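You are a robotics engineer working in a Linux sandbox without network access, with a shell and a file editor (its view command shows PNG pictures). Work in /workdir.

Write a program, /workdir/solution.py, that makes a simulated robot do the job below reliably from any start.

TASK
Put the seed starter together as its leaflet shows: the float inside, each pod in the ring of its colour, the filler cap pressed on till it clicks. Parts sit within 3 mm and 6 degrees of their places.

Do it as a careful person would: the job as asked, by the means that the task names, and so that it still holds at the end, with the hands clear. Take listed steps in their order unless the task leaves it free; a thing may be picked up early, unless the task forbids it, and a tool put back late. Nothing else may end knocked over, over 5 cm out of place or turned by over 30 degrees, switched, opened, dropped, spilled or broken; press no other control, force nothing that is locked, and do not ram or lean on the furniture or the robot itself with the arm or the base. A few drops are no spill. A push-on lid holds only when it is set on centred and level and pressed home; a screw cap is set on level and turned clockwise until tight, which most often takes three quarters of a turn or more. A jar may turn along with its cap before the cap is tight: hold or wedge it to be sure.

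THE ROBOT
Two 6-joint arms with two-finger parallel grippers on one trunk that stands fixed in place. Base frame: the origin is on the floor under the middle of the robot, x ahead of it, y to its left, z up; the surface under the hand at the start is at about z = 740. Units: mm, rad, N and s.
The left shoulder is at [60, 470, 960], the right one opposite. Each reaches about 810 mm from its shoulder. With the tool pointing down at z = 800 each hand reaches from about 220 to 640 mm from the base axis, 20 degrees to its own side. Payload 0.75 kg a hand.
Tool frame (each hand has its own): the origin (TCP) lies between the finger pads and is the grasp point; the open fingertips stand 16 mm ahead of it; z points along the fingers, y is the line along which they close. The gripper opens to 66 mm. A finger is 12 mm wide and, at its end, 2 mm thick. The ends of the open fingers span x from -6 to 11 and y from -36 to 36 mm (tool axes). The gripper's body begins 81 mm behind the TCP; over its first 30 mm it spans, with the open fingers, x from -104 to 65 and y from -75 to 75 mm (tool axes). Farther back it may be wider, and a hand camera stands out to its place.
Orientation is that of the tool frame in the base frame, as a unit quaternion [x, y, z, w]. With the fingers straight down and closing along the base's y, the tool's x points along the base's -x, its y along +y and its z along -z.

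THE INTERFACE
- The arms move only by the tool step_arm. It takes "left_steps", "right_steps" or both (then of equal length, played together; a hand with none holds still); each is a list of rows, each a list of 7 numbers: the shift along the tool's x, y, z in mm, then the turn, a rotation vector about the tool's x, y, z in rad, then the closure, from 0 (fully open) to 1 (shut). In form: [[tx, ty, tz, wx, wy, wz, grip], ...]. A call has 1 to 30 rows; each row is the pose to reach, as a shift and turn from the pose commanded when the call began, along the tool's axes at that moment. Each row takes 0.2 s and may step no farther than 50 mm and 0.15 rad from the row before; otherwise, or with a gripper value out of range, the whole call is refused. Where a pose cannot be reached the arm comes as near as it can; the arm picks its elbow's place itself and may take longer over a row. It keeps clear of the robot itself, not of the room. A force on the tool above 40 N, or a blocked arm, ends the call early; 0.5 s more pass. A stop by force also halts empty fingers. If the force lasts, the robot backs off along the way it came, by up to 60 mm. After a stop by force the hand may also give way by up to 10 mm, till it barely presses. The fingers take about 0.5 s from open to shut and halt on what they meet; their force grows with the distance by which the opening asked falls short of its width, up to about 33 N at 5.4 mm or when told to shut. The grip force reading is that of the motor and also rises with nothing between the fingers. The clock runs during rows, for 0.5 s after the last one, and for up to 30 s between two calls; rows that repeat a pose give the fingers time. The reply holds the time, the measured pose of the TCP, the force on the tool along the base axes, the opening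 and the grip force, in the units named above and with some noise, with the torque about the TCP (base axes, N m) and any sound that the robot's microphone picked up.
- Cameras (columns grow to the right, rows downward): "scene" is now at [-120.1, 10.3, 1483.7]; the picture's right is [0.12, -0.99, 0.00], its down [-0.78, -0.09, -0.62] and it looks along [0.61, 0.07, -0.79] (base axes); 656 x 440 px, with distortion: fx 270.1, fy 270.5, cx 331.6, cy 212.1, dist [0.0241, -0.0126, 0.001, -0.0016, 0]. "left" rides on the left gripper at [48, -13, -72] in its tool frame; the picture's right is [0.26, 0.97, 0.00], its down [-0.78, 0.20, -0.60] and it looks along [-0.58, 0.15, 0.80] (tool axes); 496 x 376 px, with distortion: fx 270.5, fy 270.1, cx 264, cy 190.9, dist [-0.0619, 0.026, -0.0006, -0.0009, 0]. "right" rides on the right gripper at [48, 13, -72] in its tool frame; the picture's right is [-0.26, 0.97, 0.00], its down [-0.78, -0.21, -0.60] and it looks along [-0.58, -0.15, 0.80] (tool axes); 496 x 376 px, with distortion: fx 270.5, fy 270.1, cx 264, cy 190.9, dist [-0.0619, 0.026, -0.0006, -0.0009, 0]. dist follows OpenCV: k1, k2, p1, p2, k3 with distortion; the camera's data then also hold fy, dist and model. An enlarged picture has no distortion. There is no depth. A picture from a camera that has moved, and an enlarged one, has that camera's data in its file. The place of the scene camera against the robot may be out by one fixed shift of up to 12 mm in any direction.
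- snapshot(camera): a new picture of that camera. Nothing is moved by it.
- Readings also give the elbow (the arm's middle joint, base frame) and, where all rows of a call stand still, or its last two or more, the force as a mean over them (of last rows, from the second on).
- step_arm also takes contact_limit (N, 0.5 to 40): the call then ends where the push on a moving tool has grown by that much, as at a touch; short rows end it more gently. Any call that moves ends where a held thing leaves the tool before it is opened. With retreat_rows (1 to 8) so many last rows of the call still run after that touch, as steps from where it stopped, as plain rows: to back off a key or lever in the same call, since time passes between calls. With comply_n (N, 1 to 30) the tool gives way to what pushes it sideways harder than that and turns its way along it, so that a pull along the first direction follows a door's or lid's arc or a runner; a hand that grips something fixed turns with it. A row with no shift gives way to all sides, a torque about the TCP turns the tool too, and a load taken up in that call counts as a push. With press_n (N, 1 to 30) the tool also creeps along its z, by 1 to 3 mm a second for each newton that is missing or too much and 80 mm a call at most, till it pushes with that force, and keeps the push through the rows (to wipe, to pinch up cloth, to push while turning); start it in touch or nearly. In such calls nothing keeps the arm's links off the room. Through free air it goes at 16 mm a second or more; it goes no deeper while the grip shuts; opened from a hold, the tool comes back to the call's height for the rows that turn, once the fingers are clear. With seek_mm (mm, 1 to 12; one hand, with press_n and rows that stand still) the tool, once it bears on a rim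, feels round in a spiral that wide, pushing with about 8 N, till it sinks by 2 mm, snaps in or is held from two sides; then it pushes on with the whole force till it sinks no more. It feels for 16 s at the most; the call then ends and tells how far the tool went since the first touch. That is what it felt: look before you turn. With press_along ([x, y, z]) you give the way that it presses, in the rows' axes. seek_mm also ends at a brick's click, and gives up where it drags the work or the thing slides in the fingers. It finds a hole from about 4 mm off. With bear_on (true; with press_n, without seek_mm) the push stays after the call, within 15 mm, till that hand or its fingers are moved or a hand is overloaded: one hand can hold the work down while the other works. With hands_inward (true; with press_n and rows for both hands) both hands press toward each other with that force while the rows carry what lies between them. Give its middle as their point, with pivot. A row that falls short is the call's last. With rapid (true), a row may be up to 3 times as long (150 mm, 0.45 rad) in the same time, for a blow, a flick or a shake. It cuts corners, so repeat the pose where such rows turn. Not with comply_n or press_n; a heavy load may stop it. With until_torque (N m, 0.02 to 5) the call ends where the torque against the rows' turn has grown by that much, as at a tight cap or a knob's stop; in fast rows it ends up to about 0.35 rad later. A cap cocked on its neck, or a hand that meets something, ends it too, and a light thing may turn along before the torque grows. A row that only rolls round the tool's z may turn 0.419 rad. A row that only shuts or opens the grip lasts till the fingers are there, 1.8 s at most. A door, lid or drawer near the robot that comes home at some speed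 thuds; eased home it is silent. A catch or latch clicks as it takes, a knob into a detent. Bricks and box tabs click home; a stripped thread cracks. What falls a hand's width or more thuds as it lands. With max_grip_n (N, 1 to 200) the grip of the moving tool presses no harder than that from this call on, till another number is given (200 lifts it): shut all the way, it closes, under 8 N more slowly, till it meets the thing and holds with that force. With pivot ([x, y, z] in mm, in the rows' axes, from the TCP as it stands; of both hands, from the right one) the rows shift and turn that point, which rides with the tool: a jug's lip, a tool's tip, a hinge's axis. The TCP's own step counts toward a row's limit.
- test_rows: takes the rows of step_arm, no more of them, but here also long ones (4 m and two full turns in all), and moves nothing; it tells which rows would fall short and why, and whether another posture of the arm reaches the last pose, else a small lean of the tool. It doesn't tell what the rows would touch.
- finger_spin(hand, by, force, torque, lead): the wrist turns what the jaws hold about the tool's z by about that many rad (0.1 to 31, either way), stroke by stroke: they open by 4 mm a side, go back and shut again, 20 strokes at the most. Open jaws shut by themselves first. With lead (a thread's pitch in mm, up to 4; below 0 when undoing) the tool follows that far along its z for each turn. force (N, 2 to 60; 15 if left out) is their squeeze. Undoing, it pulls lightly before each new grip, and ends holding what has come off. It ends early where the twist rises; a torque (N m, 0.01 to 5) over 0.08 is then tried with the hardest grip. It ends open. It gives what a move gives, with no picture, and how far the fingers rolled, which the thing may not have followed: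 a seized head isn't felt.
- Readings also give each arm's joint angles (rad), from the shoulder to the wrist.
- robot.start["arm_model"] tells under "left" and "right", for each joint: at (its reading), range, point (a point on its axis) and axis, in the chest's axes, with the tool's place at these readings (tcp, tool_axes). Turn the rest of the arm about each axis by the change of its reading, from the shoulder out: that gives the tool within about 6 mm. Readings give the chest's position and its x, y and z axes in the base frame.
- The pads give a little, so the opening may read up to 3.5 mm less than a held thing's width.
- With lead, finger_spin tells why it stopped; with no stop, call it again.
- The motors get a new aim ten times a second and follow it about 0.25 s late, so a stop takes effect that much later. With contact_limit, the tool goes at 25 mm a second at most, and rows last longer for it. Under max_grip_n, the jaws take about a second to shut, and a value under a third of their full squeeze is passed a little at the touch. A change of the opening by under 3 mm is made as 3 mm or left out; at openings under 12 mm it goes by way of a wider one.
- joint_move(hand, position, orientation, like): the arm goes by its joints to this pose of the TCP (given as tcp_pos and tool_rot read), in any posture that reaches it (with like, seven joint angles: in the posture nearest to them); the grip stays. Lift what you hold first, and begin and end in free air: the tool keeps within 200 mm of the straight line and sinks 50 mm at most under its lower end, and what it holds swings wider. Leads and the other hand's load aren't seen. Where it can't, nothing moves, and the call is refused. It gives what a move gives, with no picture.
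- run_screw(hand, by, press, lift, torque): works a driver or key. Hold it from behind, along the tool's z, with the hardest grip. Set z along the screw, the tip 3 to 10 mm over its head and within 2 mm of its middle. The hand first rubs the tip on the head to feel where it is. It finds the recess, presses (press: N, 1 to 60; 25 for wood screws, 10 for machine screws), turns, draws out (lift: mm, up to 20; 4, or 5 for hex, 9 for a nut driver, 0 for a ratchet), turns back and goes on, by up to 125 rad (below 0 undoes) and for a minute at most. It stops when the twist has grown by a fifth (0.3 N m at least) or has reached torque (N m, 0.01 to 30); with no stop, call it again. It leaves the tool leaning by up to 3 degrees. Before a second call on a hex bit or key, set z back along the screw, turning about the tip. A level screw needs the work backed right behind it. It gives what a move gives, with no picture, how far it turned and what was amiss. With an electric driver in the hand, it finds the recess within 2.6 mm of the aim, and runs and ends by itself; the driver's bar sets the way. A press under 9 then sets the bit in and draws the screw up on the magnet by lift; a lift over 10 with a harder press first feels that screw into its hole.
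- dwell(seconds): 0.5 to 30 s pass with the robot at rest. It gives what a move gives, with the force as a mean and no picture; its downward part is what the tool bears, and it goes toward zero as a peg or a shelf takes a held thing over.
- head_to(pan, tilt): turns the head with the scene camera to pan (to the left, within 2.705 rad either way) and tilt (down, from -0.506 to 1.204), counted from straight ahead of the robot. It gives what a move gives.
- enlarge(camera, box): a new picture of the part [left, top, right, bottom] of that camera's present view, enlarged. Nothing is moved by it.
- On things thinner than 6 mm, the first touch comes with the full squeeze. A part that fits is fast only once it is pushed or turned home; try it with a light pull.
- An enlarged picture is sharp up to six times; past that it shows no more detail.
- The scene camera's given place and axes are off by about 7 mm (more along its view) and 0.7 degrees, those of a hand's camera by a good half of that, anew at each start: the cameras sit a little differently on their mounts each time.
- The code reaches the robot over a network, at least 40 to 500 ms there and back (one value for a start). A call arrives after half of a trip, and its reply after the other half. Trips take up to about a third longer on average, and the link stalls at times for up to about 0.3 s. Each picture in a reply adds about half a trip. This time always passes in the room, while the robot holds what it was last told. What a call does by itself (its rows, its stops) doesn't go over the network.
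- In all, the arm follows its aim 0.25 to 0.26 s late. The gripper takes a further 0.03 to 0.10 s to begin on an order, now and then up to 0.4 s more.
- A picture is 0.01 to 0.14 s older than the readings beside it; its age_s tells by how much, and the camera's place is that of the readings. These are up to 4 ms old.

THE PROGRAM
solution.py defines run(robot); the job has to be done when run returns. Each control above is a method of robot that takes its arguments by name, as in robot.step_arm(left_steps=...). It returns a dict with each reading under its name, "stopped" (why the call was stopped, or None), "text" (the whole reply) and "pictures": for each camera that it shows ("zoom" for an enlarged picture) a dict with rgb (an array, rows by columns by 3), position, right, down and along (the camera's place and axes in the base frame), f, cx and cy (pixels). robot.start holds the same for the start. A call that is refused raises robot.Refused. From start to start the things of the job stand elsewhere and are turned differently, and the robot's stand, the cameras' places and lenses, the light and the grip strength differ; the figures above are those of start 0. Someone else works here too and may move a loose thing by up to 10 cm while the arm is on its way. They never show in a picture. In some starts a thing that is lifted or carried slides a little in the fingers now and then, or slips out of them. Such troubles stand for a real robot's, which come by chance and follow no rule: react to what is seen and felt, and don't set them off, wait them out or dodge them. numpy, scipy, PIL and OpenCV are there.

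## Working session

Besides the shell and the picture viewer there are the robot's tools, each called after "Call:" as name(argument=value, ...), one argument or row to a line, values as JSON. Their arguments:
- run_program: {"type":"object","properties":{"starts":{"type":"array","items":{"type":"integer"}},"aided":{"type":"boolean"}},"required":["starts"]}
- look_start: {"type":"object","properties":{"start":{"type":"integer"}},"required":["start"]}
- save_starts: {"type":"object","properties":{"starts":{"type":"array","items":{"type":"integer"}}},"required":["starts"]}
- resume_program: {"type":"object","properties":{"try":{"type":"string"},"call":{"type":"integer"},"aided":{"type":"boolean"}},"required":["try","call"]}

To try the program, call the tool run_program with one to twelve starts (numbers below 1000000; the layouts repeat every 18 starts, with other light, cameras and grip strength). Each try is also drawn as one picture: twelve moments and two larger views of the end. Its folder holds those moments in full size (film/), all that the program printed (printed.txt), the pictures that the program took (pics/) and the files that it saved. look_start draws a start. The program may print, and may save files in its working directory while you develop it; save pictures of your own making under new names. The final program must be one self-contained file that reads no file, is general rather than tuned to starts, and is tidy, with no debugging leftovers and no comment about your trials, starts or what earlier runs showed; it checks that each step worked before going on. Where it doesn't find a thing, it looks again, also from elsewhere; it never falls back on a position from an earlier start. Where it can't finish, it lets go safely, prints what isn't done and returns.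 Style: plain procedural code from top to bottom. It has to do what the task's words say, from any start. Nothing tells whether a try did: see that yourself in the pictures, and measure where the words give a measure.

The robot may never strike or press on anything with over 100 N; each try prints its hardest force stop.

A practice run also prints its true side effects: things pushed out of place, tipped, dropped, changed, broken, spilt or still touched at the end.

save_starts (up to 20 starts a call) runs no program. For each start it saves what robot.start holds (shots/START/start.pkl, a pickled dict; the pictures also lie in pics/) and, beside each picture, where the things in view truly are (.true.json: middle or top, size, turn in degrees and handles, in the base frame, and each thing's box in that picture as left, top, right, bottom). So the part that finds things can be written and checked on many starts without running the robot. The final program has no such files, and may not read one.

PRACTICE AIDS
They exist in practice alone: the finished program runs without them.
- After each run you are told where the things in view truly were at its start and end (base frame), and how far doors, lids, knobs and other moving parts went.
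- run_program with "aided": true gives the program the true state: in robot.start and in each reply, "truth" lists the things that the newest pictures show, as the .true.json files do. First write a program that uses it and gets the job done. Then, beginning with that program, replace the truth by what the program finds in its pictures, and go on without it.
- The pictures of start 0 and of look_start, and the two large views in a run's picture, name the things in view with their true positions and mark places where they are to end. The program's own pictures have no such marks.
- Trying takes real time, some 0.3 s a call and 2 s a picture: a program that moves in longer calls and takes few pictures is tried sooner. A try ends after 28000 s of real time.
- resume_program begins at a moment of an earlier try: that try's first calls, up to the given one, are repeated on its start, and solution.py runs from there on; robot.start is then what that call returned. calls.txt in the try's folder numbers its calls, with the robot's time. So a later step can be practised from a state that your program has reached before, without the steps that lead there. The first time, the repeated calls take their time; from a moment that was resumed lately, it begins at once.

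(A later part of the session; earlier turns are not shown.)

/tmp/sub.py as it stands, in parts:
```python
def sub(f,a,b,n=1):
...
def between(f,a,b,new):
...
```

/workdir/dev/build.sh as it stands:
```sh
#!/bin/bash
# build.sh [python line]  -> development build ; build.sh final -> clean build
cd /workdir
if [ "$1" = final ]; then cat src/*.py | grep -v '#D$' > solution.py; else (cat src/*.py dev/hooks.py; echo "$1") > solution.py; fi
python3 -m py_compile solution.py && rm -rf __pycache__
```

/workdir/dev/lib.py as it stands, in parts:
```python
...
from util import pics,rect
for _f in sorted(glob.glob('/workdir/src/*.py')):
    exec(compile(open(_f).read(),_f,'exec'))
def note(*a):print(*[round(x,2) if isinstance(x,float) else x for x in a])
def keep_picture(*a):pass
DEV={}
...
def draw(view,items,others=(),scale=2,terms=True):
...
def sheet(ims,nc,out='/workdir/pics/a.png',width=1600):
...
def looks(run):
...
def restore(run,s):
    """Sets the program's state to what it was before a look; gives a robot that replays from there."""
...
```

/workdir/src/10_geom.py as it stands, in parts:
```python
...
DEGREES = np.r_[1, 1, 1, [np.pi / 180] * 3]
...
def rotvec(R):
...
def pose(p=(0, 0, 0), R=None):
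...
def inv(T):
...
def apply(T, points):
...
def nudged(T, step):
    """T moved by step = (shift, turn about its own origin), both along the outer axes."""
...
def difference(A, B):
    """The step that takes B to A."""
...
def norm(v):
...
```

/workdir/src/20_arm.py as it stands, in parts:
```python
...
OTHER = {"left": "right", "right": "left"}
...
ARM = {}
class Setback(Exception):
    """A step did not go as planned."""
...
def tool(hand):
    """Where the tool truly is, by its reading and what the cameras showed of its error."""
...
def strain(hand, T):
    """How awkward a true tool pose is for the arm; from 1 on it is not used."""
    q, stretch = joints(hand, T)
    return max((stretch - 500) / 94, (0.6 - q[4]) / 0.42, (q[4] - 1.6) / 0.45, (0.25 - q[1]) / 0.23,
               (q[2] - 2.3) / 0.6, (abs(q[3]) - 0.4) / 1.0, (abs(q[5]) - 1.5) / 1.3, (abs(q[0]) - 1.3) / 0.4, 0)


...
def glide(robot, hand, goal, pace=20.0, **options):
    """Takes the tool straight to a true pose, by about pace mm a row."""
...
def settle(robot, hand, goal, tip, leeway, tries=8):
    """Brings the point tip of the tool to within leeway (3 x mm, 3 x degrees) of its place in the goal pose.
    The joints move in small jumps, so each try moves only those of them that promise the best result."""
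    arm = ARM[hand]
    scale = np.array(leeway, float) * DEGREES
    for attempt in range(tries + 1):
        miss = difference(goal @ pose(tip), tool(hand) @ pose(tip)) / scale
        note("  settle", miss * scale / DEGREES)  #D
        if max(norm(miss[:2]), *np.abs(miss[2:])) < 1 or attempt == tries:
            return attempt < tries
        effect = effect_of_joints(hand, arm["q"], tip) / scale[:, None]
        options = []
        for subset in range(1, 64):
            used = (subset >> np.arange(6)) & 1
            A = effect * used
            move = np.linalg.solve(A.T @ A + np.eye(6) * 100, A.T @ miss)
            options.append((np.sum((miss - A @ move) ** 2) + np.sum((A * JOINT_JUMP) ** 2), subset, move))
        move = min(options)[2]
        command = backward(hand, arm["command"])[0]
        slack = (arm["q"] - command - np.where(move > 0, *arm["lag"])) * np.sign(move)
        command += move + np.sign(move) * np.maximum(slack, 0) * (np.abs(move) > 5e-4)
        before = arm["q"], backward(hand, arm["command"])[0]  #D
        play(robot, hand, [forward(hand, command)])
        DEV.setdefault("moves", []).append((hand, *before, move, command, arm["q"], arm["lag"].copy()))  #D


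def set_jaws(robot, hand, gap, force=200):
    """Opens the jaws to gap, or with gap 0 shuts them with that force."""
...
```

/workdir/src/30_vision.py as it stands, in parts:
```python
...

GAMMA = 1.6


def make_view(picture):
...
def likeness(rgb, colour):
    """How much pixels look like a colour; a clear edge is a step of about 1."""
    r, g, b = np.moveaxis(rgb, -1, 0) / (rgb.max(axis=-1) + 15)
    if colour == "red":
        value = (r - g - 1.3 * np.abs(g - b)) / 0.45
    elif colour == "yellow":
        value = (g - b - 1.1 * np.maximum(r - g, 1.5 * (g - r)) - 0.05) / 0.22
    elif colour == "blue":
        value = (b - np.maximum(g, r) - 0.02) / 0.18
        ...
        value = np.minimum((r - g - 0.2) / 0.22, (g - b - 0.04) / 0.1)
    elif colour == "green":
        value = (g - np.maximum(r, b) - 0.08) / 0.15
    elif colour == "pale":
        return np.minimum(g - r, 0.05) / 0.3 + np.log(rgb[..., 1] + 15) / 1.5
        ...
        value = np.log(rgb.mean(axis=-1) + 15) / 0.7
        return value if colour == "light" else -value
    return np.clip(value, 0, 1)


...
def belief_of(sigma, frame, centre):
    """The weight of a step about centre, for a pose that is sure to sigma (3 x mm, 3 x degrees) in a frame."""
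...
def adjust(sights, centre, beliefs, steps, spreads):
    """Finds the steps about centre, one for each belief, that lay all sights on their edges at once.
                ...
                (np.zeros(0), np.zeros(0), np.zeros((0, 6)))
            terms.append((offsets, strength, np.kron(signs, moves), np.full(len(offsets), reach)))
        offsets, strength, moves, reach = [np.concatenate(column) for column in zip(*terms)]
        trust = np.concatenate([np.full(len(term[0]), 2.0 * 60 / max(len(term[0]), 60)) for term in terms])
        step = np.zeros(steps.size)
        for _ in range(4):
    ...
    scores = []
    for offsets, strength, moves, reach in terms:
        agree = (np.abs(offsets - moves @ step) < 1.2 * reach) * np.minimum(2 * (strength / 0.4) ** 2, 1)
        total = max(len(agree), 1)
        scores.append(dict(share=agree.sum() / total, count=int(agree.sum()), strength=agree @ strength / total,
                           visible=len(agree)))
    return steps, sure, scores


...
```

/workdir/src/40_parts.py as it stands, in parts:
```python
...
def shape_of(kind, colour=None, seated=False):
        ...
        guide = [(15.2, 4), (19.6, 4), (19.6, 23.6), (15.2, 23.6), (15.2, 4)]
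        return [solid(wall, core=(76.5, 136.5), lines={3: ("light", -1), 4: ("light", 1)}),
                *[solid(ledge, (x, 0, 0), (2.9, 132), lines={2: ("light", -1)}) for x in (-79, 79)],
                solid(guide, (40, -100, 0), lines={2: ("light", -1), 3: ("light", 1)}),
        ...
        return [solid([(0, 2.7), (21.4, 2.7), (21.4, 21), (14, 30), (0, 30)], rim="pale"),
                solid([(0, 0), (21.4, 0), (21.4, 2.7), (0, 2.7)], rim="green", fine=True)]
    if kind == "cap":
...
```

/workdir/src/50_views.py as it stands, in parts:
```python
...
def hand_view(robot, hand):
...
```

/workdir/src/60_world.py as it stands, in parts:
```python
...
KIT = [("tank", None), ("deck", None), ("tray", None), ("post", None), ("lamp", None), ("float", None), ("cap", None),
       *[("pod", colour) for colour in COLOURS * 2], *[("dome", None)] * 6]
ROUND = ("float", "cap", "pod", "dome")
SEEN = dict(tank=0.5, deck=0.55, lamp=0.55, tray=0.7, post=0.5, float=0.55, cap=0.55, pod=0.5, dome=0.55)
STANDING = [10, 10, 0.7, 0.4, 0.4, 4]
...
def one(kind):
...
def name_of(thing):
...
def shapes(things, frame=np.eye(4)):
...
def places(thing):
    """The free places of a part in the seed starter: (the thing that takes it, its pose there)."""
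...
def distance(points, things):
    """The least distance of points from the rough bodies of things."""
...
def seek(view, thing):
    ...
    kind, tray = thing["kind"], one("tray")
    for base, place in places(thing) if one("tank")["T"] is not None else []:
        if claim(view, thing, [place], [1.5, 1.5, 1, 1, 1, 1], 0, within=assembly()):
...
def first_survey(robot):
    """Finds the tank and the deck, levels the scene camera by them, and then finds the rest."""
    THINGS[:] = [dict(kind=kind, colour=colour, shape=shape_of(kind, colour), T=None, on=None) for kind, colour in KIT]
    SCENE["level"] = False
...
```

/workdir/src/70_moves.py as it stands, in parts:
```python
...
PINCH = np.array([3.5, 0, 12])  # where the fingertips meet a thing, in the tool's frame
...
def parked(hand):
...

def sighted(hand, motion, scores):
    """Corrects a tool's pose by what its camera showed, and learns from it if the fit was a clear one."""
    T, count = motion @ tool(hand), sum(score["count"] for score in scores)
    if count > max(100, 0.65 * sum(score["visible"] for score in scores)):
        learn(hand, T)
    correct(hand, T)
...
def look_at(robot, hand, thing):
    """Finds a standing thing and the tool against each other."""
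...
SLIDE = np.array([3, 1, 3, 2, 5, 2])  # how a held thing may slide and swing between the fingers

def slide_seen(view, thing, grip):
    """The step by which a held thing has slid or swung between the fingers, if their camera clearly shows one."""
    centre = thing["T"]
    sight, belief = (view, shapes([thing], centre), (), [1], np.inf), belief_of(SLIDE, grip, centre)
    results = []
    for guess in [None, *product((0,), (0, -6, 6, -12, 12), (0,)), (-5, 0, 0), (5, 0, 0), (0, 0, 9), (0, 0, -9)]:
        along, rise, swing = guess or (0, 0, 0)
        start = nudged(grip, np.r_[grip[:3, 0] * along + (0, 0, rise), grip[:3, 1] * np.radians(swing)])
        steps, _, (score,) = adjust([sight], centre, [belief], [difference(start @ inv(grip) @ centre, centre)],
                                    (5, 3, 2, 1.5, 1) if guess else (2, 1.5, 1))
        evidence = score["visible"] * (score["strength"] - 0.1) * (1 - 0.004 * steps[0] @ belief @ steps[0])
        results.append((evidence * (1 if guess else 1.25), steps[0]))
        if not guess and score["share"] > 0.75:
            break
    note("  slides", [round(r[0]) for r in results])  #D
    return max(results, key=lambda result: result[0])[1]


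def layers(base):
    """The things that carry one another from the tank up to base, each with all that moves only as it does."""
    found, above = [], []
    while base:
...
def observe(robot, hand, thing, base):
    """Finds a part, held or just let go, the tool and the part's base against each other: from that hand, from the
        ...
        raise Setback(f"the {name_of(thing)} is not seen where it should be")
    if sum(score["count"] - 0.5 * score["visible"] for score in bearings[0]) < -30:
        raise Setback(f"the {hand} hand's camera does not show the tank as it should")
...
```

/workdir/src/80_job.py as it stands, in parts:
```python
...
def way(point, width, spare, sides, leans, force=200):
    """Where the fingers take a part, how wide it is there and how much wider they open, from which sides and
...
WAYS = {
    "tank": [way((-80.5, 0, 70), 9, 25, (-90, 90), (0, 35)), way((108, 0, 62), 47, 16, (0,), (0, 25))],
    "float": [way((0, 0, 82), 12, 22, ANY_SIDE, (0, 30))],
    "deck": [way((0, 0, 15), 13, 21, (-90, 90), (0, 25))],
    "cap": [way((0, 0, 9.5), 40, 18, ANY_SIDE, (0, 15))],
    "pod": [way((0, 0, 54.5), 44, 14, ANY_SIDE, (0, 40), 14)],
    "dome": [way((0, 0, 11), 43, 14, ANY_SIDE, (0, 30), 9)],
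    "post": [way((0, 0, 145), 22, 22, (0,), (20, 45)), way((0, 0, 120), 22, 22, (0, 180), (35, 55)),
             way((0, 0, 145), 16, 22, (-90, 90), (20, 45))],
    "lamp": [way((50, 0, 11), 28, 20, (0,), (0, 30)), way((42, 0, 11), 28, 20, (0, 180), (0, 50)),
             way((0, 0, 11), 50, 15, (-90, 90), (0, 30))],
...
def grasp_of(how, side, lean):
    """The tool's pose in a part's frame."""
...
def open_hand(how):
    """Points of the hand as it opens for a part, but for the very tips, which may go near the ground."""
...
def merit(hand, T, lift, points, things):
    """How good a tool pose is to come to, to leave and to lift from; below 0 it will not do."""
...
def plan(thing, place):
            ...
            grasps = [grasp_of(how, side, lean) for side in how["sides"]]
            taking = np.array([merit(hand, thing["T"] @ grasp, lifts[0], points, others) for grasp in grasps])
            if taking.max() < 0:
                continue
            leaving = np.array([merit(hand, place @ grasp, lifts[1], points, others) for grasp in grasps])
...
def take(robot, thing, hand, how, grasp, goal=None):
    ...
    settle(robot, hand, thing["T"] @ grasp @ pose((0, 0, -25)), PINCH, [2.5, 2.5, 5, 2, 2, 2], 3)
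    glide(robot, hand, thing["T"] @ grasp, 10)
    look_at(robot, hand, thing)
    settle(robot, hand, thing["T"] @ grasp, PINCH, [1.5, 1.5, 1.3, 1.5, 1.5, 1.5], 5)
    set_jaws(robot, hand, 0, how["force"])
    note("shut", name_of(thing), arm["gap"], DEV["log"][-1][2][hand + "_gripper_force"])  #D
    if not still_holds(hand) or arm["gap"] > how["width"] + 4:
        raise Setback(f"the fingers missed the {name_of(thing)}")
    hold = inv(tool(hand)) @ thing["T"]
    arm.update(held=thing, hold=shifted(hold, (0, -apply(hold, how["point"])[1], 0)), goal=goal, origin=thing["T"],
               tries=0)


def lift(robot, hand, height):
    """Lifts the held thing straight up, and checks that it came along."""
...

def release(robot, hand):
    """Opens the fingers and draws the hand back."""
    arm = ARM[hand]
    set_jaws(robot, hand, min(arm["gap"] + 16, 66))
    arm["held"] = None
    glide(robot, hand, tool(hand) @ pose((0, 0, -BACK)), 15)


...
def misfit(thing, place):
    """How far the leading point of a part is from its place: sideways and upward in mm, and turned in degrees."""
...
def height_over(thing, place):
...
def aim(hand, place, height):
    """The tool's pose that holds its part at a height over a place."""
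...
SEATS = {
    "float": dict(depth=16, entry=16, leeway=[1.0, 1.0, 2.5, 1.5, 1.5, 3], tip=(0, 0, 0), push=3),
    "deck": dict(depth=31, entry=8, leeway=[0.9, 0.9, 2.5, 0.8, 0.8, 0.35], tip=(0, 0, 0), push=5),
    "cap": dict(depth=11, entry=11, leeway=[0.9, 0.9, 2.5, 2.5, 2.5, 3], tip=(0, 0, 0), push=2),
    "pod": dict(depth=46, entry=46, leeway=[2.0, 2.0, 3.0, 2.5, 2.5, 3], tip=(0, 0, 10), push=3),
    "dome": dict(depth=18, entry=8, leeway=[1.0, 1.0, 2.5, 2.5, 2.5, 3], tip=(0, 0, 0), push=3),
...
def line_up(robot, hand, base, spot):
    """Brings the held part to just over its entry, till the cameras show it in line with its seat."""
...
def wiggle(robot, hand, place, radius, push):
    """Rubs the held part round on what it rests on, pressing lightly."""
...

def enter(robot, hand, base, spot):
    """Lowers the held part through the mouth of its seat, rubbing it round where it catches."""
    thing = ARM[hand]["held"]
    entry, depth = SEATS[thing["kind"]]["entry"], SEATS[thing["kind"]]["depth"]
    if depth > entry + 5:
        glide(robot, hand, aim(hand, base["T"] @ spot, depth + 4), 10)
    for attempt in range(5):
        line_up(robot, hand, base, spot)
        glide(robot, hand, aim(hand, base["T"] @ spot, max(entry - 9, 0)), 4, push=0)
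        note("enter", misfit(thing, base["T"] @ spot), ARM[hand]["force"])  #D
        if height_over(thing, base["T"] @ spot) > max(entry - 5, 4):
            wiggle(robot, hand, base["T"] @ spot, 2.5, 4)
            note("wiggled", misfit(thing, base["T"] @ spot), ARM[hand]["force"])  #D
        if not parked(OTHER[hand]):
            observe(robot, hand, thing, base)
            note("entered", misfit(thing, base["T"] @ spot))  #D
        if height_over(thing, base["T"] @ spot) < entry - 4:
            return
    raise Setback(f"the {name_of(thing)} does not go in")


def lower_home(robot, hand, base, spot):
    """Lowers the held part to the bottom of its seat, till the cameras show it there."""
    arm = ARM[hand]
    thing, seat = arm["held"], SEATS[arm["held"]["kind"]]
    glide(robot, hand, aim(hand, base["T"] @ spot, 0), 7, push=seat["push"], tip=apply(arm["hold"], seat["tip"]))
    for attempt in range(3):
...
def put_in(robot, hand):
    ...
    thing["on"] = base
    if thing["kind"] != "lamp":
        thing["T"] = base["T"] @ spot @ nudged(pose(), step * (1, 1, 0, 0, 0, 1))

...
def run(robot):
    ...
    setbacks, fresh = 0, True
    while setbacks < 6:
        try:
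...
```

```bash
cd /workdir && cat /tmp/sub.py; cat > /tmp/e.py <<'EOF'
exec(open('/tmp/sub.py').read())
import os;os.chdir('/workdir/src')
# faint edges
sub('30_vision.py','GAMMA = 1.6\n','GAMMA = 1.6\nFAINT = ("pale", "faint")  # edges that many a light leaves unseen; they count less\n')
sub('30_vision.py','return value if colour == "light" else -value','return -value if colour == "dark" else value')
sub('30_vision.py','''            terms.append((offsets, strength, np.kron(signs, moves), np.full(len(offsets), reach)))
        offsets, strength, moves, reach = [np.concatenate(column) for column in zip(*terms)]
        trust = np.concatenate([np.full(len(term[0]), 2.0 * 60 / max(len(term[0]), 60)) for term in terms])
''','''            worth = np.where(np.isin(seen[3][:len(offsets)], FAINT), 0.3, 1)
            terms.append((offsets, strength, np.kron(signs, moves), np.full(len(offsets), reach), worth))
        offsets, strength, moves, reach, _ = [np.concatenate(column) for column in zip(*terms)]
        trust = np.concatenate([worth * 120 / max(worth.sum(), 60) for *_, worth in terms])
''')
sub('30_vision.py','''    for offsets, strength, moves, reach in terms:''','''    for offsets, strength, moves, reach, worth in terms:''')
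sub('30_vision.py','''        total = max(len(agree), 1)
        scores.append(dict(share=agree.sum() / total, count=int(agree.sum()), strength=agree @ strength / total,
                           visible=len(agree)))''','''        part = agree * worth / max(worth.sum(), 1)
        scores.append(dict(share=part.sum(), count=int(agree.sum()), strength=part @ strength, visible=len(agree)))''')
sub('40_parts.py','lines={3: ("light", -1), 4: ("light", 1)}),','lines={3: ("light", -1), 4: ("faint", 1)}),')
sub('40_parts.py','(2.9, 132), lines={2: ("light", -1)})','(2.9, 132), lines={2: ("faint", -1)})')
sub('40_parts.py','''(21.4, 2.7), (0, 2.7)], rim="green", fine=True)]''','''(21.4, 2.7), (0, 2.7)], rim="any", lines={2: ("dark", 1)}, fine=True)]''')
sub('30_vision.py','''    elif colour == "green":
        value = (g - np.maximum(r, b) - 0.08) / 0.15
''','')
# arm limits
sub('20_arm.py','''(0.25 - q[1]) / 0.23,
               (q[2] - 2.3) / 0.6,''','''(0.25 - q[1]) / 0.23,
               (q[1] - 0.9) / 0.26, (q[2] - 2.3) / 0.6,''')
sub('20_arm.py','''    scale = np.array(leeway, float) * DEGREES
''','''    scale, far = np.array(leeway, float) * DEGREES, np.inf
''')
sub('20_arm.py','''            return attempt < tries
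''','''            return
        far, was = norm((miss * scale)[:3]), far
        if far > max(7, 0.8 * was):
            raise Setback(f"the {hand} hand is held up by something")
''')
EOF
python3 /tmp/e.py; cat > /tmp/t1.py <<'EOF'
exec(open('/workdir/dev/lib.py').read())
run='021_start30';Ls=looks(run);ims=[]
s=min(Ls,key=lambda s:abs(s['call']-655));r,hand,(thing,base)=restore(run,s)
r.i+=1;view=hand_view(r,hand);grip=tool(hand)@pose(PINCH);centre=thing['T']
sight, belief = (view, shapes([thing], centre), (), [1], np.inf), belief_of(SLIDE, grip, centre)
for g in [(0,0,0),(0,0,9),(0,0,-9),(0,0,18),(0,0,-18),(0,6,0),(0,12,0),(0,-6,0)]:
    along,rise,swing=g
    start = nudged(grip, np.r_[grip[:3, 0] * along + (0, 0, rise), grip[:3, 1] * np.radians(swing)])
    steps, _, (score,) = adjust([sight], centre, [belief], [difference(start @ inv(grip) @ centre, centre)],(5,3,2,1.5,1))
    M=inv(grip)@nudged(centre,steps[0])@inv(centre)@grip
    print(g,np.r_[M[:3,3],np.degrees(rotvec(M[:3,:3]))],score,steps[0]@belief@steps[0])
    if g in [(0,0,0),(0,0,-9),(0,0,-18),(0,0,9)]:ims.append(draw(view,[(thing['shape'],nudged(centre,steps[0]))]))
sheet(ims,2,width=1400)
EOF
python3 /tmp/t1.py
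```

```text
def sub(f,a,b,n=1):
    f='/workdir/'+f
    s=open(f).read()
    assert a in s,(f,a)
    open(f,'w').write(s.replace(a,b) if n==0 else s.replace(a,b,n))
def between(f,a,b,new):
    f='/workdir/'+f
    s=open(f).read();i=s.index(a);j=s.index(b,i) if b else len(s)
    open(f,'w').write(s[:i]+new+s[j:])
(0, 0, 0) [-2.57 -0.31 -0.67  0.6   0.86  0.68] {'share': np.float32(0.12218259), 'count': 48, 'strength': np.float32(0.0706815), 'visible': 399} 1.1183633361285819
(0, 0, 9) [-1.82  0.43 -1.19 -1.73  5.21 -0.41] {'share': np.float32(0.12984101), 'count': 54, 'strength': np.float32(0.08638729), 'visible': 422} 2.605448911163789
(0, 0, -9) [ 2.57  1.15  0.01 -0.08 -8.96 -0.26] {'share': np.float32(0.41183838), 'count': 137, 'strength': np.float32(0.2974916), 'visible': 334} 4.977345368157811
(0, 0, 18) [ 3.24  0.05 -0.49 -0.27 22.09 -0.18] {'share': np.float32(0.06897196), 'count': 21, 'strength': np.float32(0.05120023), 'visible': 311} 19.694540282879146
(0, 0, -18) [ -0.5   -0.25   0.01  -0.91 -16.9   -0.52] {'share': np.float32(0.86909974), 'count': 278, 'strength': np.float32(0.6638626), 'visible': 321} 12.570988288325033
(0, 6, 0) [-2.14  0.33 -5.9   0.72  1.54 -0.53] {'share': np.float32(0.20852461), 'count': 79, 'strength': np.float32(0.13500723), 'visible': 383} 4.7907257920260795
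(0, 12, 0) [-10.14  -1.16  -1.93  -1.59  -5.28  -3.65] {'share': np.float32(0.13168222), 'count': 56, 'strength': np.float32(0.084384754), 'visible': 427} 18.91798121465422
(0, -6, 0) [ 6.7   0.85 -0.82 -0.96 -0.36 -0.43] {'share': np.float32(0.42961007), 'count': 140, 'strength': np.float32(0.31632528), 'visible': 326} 6.076898682430392Traceback (most recent call last):
  File "/tmp/e.py", line 4, in <module>
    sub('30_vision.py','GAMMA = 1.6\n','GAMMA = 1.6\nFAINT = ("pale", "faint")  # edges that many a light leaves unseen; they count less\n')
    ~~~^^^^^^^^^^^^^^^^^^^^^^^^^^^^^^^^^^^^^^^^^^^^^^^^^^^^^^^^^^^^^^^^^^^^^^^^^^^^^^^^^^^^^^^^^^^^^^^^^^^^^^^^^^^^^^^^^^^^^^^^^^^^^^^^^^^^^
  File "<string>", line 3, in sub
FileNotFoundError: [Errno 2] No such file or directory: '/workdir/30_vision.py'
```

```bash
cd /workdir && sed -i "s#f='/workdir/'+f#f='/workdir/'+(f if '/' in f else 'src/'+f)#" /tmp/sub.py && python3 /tmp/e.py && cat > /tmp/e.py <<'EOF'
exec(open('/tmp/sub.py').read())
between('70_moves.py','def slide_seen','def layers','''def slide_seen(view, thing, grip):
    """The step by which a held thing has slid or swung between the fingers, if their camera clearly shows one."""
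    centre = thing["T"]
    sight, belief = (view, shapes([thing], centre), (), [1], np.inf), belief_of(SLIDE, grip, centre)
    results = []
    for guess in [None, *product((0,), (0, -5), (0, 8, -8, 16, -16)), *product((0,), (-10, -15, 5, 10), (0,)),
                  (0, 0, 25), (0, 0, -25), (-5, 0, 0), (5, 0, 0)]:
        along, rise, swing = guess or (0, 0, 0)
        start = nudged(grip, np.r_[grip[:3, 0] * along + (0, 0, rise), grip[:3, 1] * np.radians(swing)])
        steps, _, (score,) = adjust([sight], centre, [belief], [difference(start @ inv(grip) @ centre, centre)],
                                    (5, 3, 2, 1.5, 1) if guess else (2, 1.5, 1))
        evidence = score["visible"] * (score["strength"] - 0.1) * (1 - 0.004 * steps[0] @ belief @ steps[0])
        if not guess or score["share"] > 0.5:
            results.append((evidence * (1 if guess else 1.5), steps[0]))
        if not guess and score["share"] > 0.7:
            break
    note("  slides", [round(r[0]) for r in results])  #D
    return max(results, key=lambda result: result[0])[1]


''')
sub('70_moves.py','''    T, count = motion @ tool(hand), sum(score["count"] for score in scores)
    if count > max(100, 0.65 * sum(score["visible"] for score in scores)):
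''','''    T = motion @ tool(hand)
    if sum(score["count"] for score in scores) > 100 and surplus(scores, 0.62) > 0:
''')
sub('70_moves.py','def sighted(','''def surplus(scores, share):
    """How many more edge points agree than a share of them."""
    return sum((score["share"] - share) * score["visible"] for score in scores)


def sighted(''')
sub('70_moves.py','''    if sum(score["count"] - 0.5 * score["visible"] for score in bearings[0]) < -30:''','''    if surplus(bearings[0], 0.45) < -30:''')
sub('60_world.py','post=0.5,','post=0.68,')
sub('60_world.py','''    for base, place in places(thing) if one("tank")["T"] is not None else []:''','''    for base, place in places(thing) if thing["handled"] else []:''')
sub('60_world.py','''T=None, on=None) for kind, colour in KIT]''','''T=None, on=None, handled=False)
                 for kind, colour in KIT]''')
sub('80_job.py','way((42, 0, 11), 28, 20, (0, 180), (0, 50)),','way((68, 0, 11), 28, 20, (0, 180), (0, 50)),')
between('80_job.py','''    glide(robot, hand, thing["T"] @ grasp, 10)''','''    note("shut"''','''    glide(robot, hand, thing["T"] @ grasp, 10)
    for _ in range(3):
        look_at(robot, hand, thing)
        way_left = norm(difference(thing["T"] @ grasp, tool(hand))[:3])
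        settle(robot, hand, thing["T"] @ grasp, PINCH, [1.5, 1.5, 1.3, 1.5, 1.5, 1.5], 5)
        if way_left < 6:
            break
    thing["handled"] = True
    set_jaws(robot, hand, 0, how["force"])
''')
sub('80_job.py','''               tries=0)
''','''               tries=0)
    keep_picture(hand_view(robot, hand), hand)  #D
''')
sub('80_job.py','''    set_jaws(robot, hand, min(arm["gap"] + 16, 66))
    arm["held"] = None
    glide''','''    arm["held"] = None
    set_jaws(robot, hand, min(arm["gap"] + 16, 66))
    glide''')
sub('80_job.py','''    release(robot, hand)
    observe(robot, hand, thing, base)
    if thing["kind"] == "cap" and''','''    release(robot, hand)
    if thing["kind"] != "cap":
        thing["T"] = base["T"] @ spot
    observe(robot, hand, thing, base)
    if thing["kind"] == "cap" and''')
between('80_job.py','def enter(','def lower_home','''def enter(robot, hand, base, spot):
    """Lowers the held part through the mouth of its seat. Where it catches, it is rubbed round and tried anew."""
    thing = ARM[hand]["held"]
    kind = thing["kind"]
    entry, depth = SEATS[kind]["entry"], SEATS[kind]["depth"]
    if depth > entry + 5:
        glide(robot, hand, aim(hand, base["T"] @ spot, depth + 4), 10)
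    for offset in ((0, 0), (0, 0), (0, 1.5), (0, -1.5), (1.5, 0), (-1.5, 0)):
        near = spot @ pose((*offset, 0))
        line_up(robot, hand, base, near)
        glide(robot, hand, aim(hand, base["T"] @ near, max(entry - (6 if kind == "lamp" else 9), 0)), 4, push=0)
        note("enter", misfit(thing, base["T"] @ spot), ARM[hand]["force"])  #D
        if kind != "lamp" and height_over(thing, base["T"] @ spot) > max(entry - 5, 4):
            wiggle(robot, hand, base["T"] @ spot, 2.5, 4)
            note("wiggled", misfit(thing, base["T"] @ spot), ARM[hand]["force"])  #D
        if not parked(OTHER[hand]):
            observe(robot, hand, thing, base)
            note("entered", misfit(thing, base["T"] @ spot))  #D
        aside, height, _ = misfit(thing, base["T"] @ spot)
        if height < entry - (2.5 if kind == "lamp" else 4) and aside < 6:
            return
        lift(robot, hand, entry + 7 - height)
    raise Setback(f"the {name_of(thing)} does not go in")


''')
sub('80_job.py','''            taking = np.array([merit(hand, thing["T"] @ grasp, lifts[0], points, others) for grasp in grasps])
''','''            taking = np.array([merit(hand, thing["T"] @ grasp, lifts[0], points, others) for grasp in grasps])
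            note("self", kind, lean, [round(distance(apply(thing["T"] @ g, points), [thing]), 1) for g in grasps[:2]]) if DEV.get("self") else 0  #D
''')
EOF
python3 /tmp/e.py; cat > /tmp/t1.py <<'EOF'
exec(open('/workdir/dev/lib.py').read())
for kind,ways in WAYS.items():
    for k,how in enumerate(ways):
        print(kind,k,[(lean,[round(distance(apply(grasp_of(how,s,lean),open_hand(how)),[dict(kind=kind,T=pose())]),1) for s in how['sides'][:2]]) for lean in how['leans'][::2]])
EOF
python3 /tmp/t1.py | sed 's/np.float64//g'; sed -i '/note("self"/d' src/80_job.py
```

```text
tank 0 [(0, [(12.5), (12.5)]), (10, [(12.5), (12.5)]), (20, [(12.5), (12.5)]), (30, [(12.5), (12.5)])]
tank 1 [(0, [(7.5)]), (10, [(5.2)]), (20, [(0.6)])]
float 0 [(0, [(11.0), (11.0)]), (10, [(11.0), (11.0)]), (20, [(11.0), (11.0)]), (30, [(11.1), (11.1)])]
deck 0 [(0, [(11.0), (11.0)]), (10, [(11.0), (11.0)]), (20, [(10.9), (10.9)])]
cap 0 [(0, [(9.0), (9.0)]), (10, [(9.0), (9.0)])]
pod 0 [(0, [(7.0), (7.0)]), (10, [(7.0), (7.0)]), (20, [(7.0), (7.0)]), (30, [(7.1), (7.1)]), (40, [(7.1), (7.1)])]
dome 0 [(0, [(7.0), (7.0)]), (10, [(7.0), (7.0)]), (20, [(7.0), (7.0)]), (30, [(7.0), (7.0)])]
post 0 [(20, [(6.6)]), (30, [(8.4)]), (40, [(10.3)])]
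post 1 [(35, [(1.8), (1.8)]), (45, [(11.0), (11.0)]), (55, [(11.0), (11.0)])]
post 2 [(20, [(6.9), (6.9)]), (30, [(8.4), (8.4)]), (40, [(8.2), (8.2)])]
lamp 0 [(0, [(10.0)]), (10, [(10.0)]), (20, [(9.0)]), (30, [(5.6)])]
lamp 1 [(0, [(10.0), (10.0)]), (10, [(10.0), (10.0)]), (20, [(10.0), (9.6)]), (30, [(10.0), (8.9)]), (40, [(8.6), (8.5)]), (50, [(-0.9), (8.4)])]
lamp 2 [(0, [(-5.0), (-5.0)]), (10, [(-6.2), (-6.2)]), (20, [(-6.2), (-6.2)]), (30, [(-5.9), (-5.9)])]
```

```bash
cd /workdir && cat > /tmp/e.py <<'EOF'
exec(open('/tmp/sub.py').read())
sub('80_job.py','(0, 180), (0, 50)),\n             way((0, 0, 11), 50, 15, (-90, 90), (0, 30))],','(0, 180), (0, 45))],')
sub('80_job.py','(0, 180), (35, 55)','(0, 180), (40, 55)')
sub('80_job.py','47, 16, (0,), (0, 25)','47, 16, (0,), (0, 15)')
EOF
python3 /tmp/e.py; cat > dev/relook.py <<'EOF'
# relook.py RUN kinds : replays the observes with the present code
exec(open('/workdir/dev/lib.py').read())
run=sys.argv[1];kinds=sys.argv[2].split(',');N=[]
def note(*a):N.append(a)
line='';last=None
for s in looks(run):
    if s['name']!='observe':continue
    r,hand,(thing,base)=restore(run,s)
    if thing['kind'] not in kinds:continue
    held=ARM[hand]['held'] is thing;h0=ARM[hand]['hold'];N.clear();G=pose(PINCH)
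    spot=ARM[hand]['goal'][1]
    if not held and thing['kind']!='cap':thing['T']=base['T']@spot
    if s['args'][0]!=last:line+=f"\n{thing['kind']}@{s['call']}";last=s['args'][0]
    try:observe(r,hand,thing,base);e=''
    except Setback as x:e=' !'+str(x)[:30]
    except Done:continue
    sc=[n for n in N if n[0]=='observe']
    sc=sc[0][-1] if sc else [(0,0)]*4
    if held:
        M=inv(G)@ARM[hand]['hold']@inv(h0)@G;d=np.r_[M[:3,3],np.degrees(rotvec(M[:3,:3]))]
        line+=' %.2f/%.2f'%(sc[0][0],sc[2+(not parked(OTHER[hand]))][0])+(' ['+' '.join('%.0f'%x for x in d)+']' if np.abs(d).max()>1.5 else '')+e
    else:line+=' R%.2f(%.1f %.1f %.1f)'%(sc[0][0],*misfit(thing,base['T']@spot))+e
print(run,line)
EOF
export OMP_NUM_THREADS=1 OPENBLAS_NUM_THREADS=1; (python3 dev/relook.py 021_start26 float,dome; python3 dev/relook.py 021_start28 pod,dome ) > /tmp/o1 2>&1 & (python3 dev/relook.py 021_start30 pod,dome,lamp; python3 dev/relook.py 021_start22 float,dome) > /tmp/o2 2>&1; wait; cat /tmp/o1 /tmp/o2
```

```text
021_start26 
float@63 0.84/0.62 0.85/0.61 0.81/0.62 0.77/0.61 0.71/0.55 R0.94(1.7 1.0 0.5) 0.78/0.61 0.78/0.60 0.78/0.61 0.82/0.61 0.72/0.54 0.95/0.73 0.99/0.62 0.96/0.57 R0.99(1.2 1.5 0.6)
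dome@449 0.91/1.00 0.87/0.99 0.78/0.95 [1 0 -1 -0 3 0] R0.62(1.9 -0.8 1.5)
dome@482 0.86/0.98 0.87/0.85 0.73/0.76 [0 0 2 -1 2 0] 0.75/0.80 [0 -0 2 -1 3 0] 0.71/0.76 [0 0 1 -0 2 0] 0.80/0.78 [-0 0 -7 0 -1 0] 0.77/0.74 [0 -0 3 -0 3 0] 0.84/0.74 [0 0 2 -1 3 0] 0.79/0.78 [1 0 -2 0 1 -0] 0.37/0.76 !the dome is not seen where it  0.63/0.66 [1 1 -1 0 8 0] 0.53/0.88 [2 0 -1 0 1 -0]
021_start28 
pod@175 0.77/1.00 0.78/0.99 0.99/0.97 R0.96(0.1 -0.4 0.4)
pod@205 0.82/0.88 0.81/0.86 1.00/0.72 R0.97(1.1 -0.5 0.7) 0.93/0.82 0.93/0.79 0.86/0.82 R0.85(0.3 -1.1 0.5)
pod@268 0.82/0.84 0.80/0.81 0.97/0.85 R0.95(0.6 -0.3 0.4)
pod@298 0.82/0.93 0.72/0.94 1.00/0.67 R0.94(0.4 -0.6 0.2)
pod@329 0.88/0.93 0.86/0.90 0.98/0.92 R0.96(0.9 -0.6 0.5)
pod@361 0.72/0.88 [-2 -0 -1 0 -0 -0] 0.74/0.91 0.85/0.69 R0.97(0.3 -0.9 0.6)
dome@392 0.92/0.93 0.97/1.00 0.93/0.92 [-0 0 -2 -1 -0 0] R0.76(0.7 -1.4 3.1)
dome@425 0.95/0.94 0.94/0.83 0.76/0.74 R0.77(0.9 -0.9 1.0)
dome@462 0.93/0.83 0.88/0.87 0.90/0.83 R0.69(1.2 -0.9 2.7)
dome@501 0.87/0.85 [-0 0 4 0 3 -0] 0.88/0.86 0.85/0.82 R0.62(1.6 -0.9 1.6)
dome@534 0.94/0.86 [-1 0 -0 -1 2 0] 0.92/0.91 0.74/0.94 [-0 -0 -0 0 -2 -0] R0.75(0.7 -1.2 2.5)
dome@566 0.84/0.70 [-0 -0 1 -2 3 0] 0.67/0.67 0.84/0.70 [0 0 -1 2 2 -0] R0.91(0.4 -1.9 2.7)
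021_start30 
pod@199 0.80/0.99 0.79/0.99 1.00/0.98 R0.99(1.2 -0.4 0.5)
pod@231 0.80/0.90 [-1 -0 0 2 -0 -1] 0.81/0.88 1.00/0.66 R0.97(0.3 -0.6 0.1)
pod@261 0.78/0.85 0.73/0.83 0.96/0.82 R0.95(0.4 -0.3 0.6)
pod@293 0.83/0.92 0.77/0.94 1.00/0.79 R0.94(0.3 -0.6 0.3)
pod@323 0.77/0.92 0.76/0.86 1.00/0.80 R0.97(0.6 -0.8 0.8)
pod@353 0.72/0.83 0.73/0.82 0.86/0.65 R0.95(0.5 -0.7 0.1)
dome@384 0.94/0.96 0.91/0.94 0.93/0.94 0.93/0.94 R0.78(1.2 -1.2 2.4)
dome@422 0.90/0.94 0.93/0.89 0.75/0.83 [1 0 -1 0 4 -0] R0.74(1.1 -0.8 1.9)
dome@458 0.98/0.83 0.92/0.85 0.94/0.86 0.88/0.84 R0.80(1.9 -0.5 1.9)
dome@495 0.85/0.86 [-0 0 -0 1 2 -0] 0.80/0.84 0.81/0.82 0.84/0.85 R0.74(1.3 0.1 3.4)
dome@531 0.96/0.95 0.92/0.96 0.88/0.97 R0.78(0.7 -0.3 1.9)
dome@563 0.81/0.90 [-0 0 0 -2 1 0] 0.88/0.88 0.86/0.82 R0.71(1.6 -0.3 1.1)
lamp@642 0.81/0.00 0.81/0.00 0.87/0.00 [-0 -0 -0 -1 -17 -1] 0.66/0.00 [-2 2 3 0 -8 -0] 0.60/0.00 [-0 -0 2 -0 -1 0] 0.61/0.00 [-2 0 0 0 -4 0] 0.61/0.00 0.60/0.00 0.61/0.00 0.61/0.00 0.61/0.00 0.59/0.43 [-1 -0 0 0 -3 0] 0.60/0.50 0.55/0.29 0.70/0.00 [2 0 -3 2 1 1] 0.66/0.00 0.79/0.00 [-3 -0 3 -1 -6 -0] 0.80/0.00 [-6 0 5 1 -9 0] 0.85/0.00 [0 0 -0 -0 -2 -0] 0.81/0.00 [-1 0 1 -0 -8 0] 0.80/0.00 [-1 -0 1 0 -6 -0] 0.79/0.00 0.82/0.00 [-1 -0 0 0 -2 0] 0.91/0.00 [-0 -0 -0 -0 -4 0] 0.91/0.00 [-0 -0 -0 -1 -4 -0] R0.81(1.1 -0.4 2.0)
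021_start22 
float@63 0.74/0.63 [1 0 -2 1 -0 0] 0.68/0.62 0.75/0.50 [-1 -1 0 -2 1 -0] R0.94(1.7 1.1 0.8) 0.83/0.77 [1 0 -2 0 -0 0] 0.74/0.62 0.75/0.65 0.75/0.62 0.76/0.54 [1 0 -0 1 -2 0] R0.85(0.3 0.6 0.4)
dome@411 0.95/1.00 0.96/0.99 0.91/0.99 0.93/0.91 R0.82(1.5 -1.0 1.9)
dome@452 0.95/0.91 0.97/0.87 0.78/0.72 R0.85(0.8 -0.9 1.4)
dome@489 0.93/0.81 0.93/0.85 0.94/0.85 0.90/0.81 R0.83(1.4 -0.8 2.7)
dome@524 0.92/0.86 0.90/0.78 0.93/0.77 R0.76(1.9 -0.6 2.5)
dome@557 0.98/0.98 0.97/1.00 0.82/1.00 R0.81(3.0 0.2 2.1)
dome@589 0.87/0.83 0.94/0.79 0.93/0.75 [-0 0 -0 -2 2 0] R0.78(1.6 -0.1 1.0)
```

```bash
cd /workdir && cat > /tmp/e.py <<'EOF'
exec(open('/tmp/sub.py').read())
sub('80_job.py','''    if thing["kind"] != "lamp":
        thing["T"] = base["T"] @ spot @ nudged(pose(), step * (1, 1, 0, 0, 0, 1))''','''    if thing["kind"] != "lamp":
        thing["T"] = base["T"] @ spot @ nudged(pose(), step * (1, 1, 0, 0, 0, 1) * (thing["kind"] != "dome"))''')
sub('80_job.py','setbacks < 6','setbacks < 8')
EOF
python3 /tmp/e.py; dev/build.sh; python3 -m pyflakes solution.py 2>/dev/null | head
```

```text
(no output)
```

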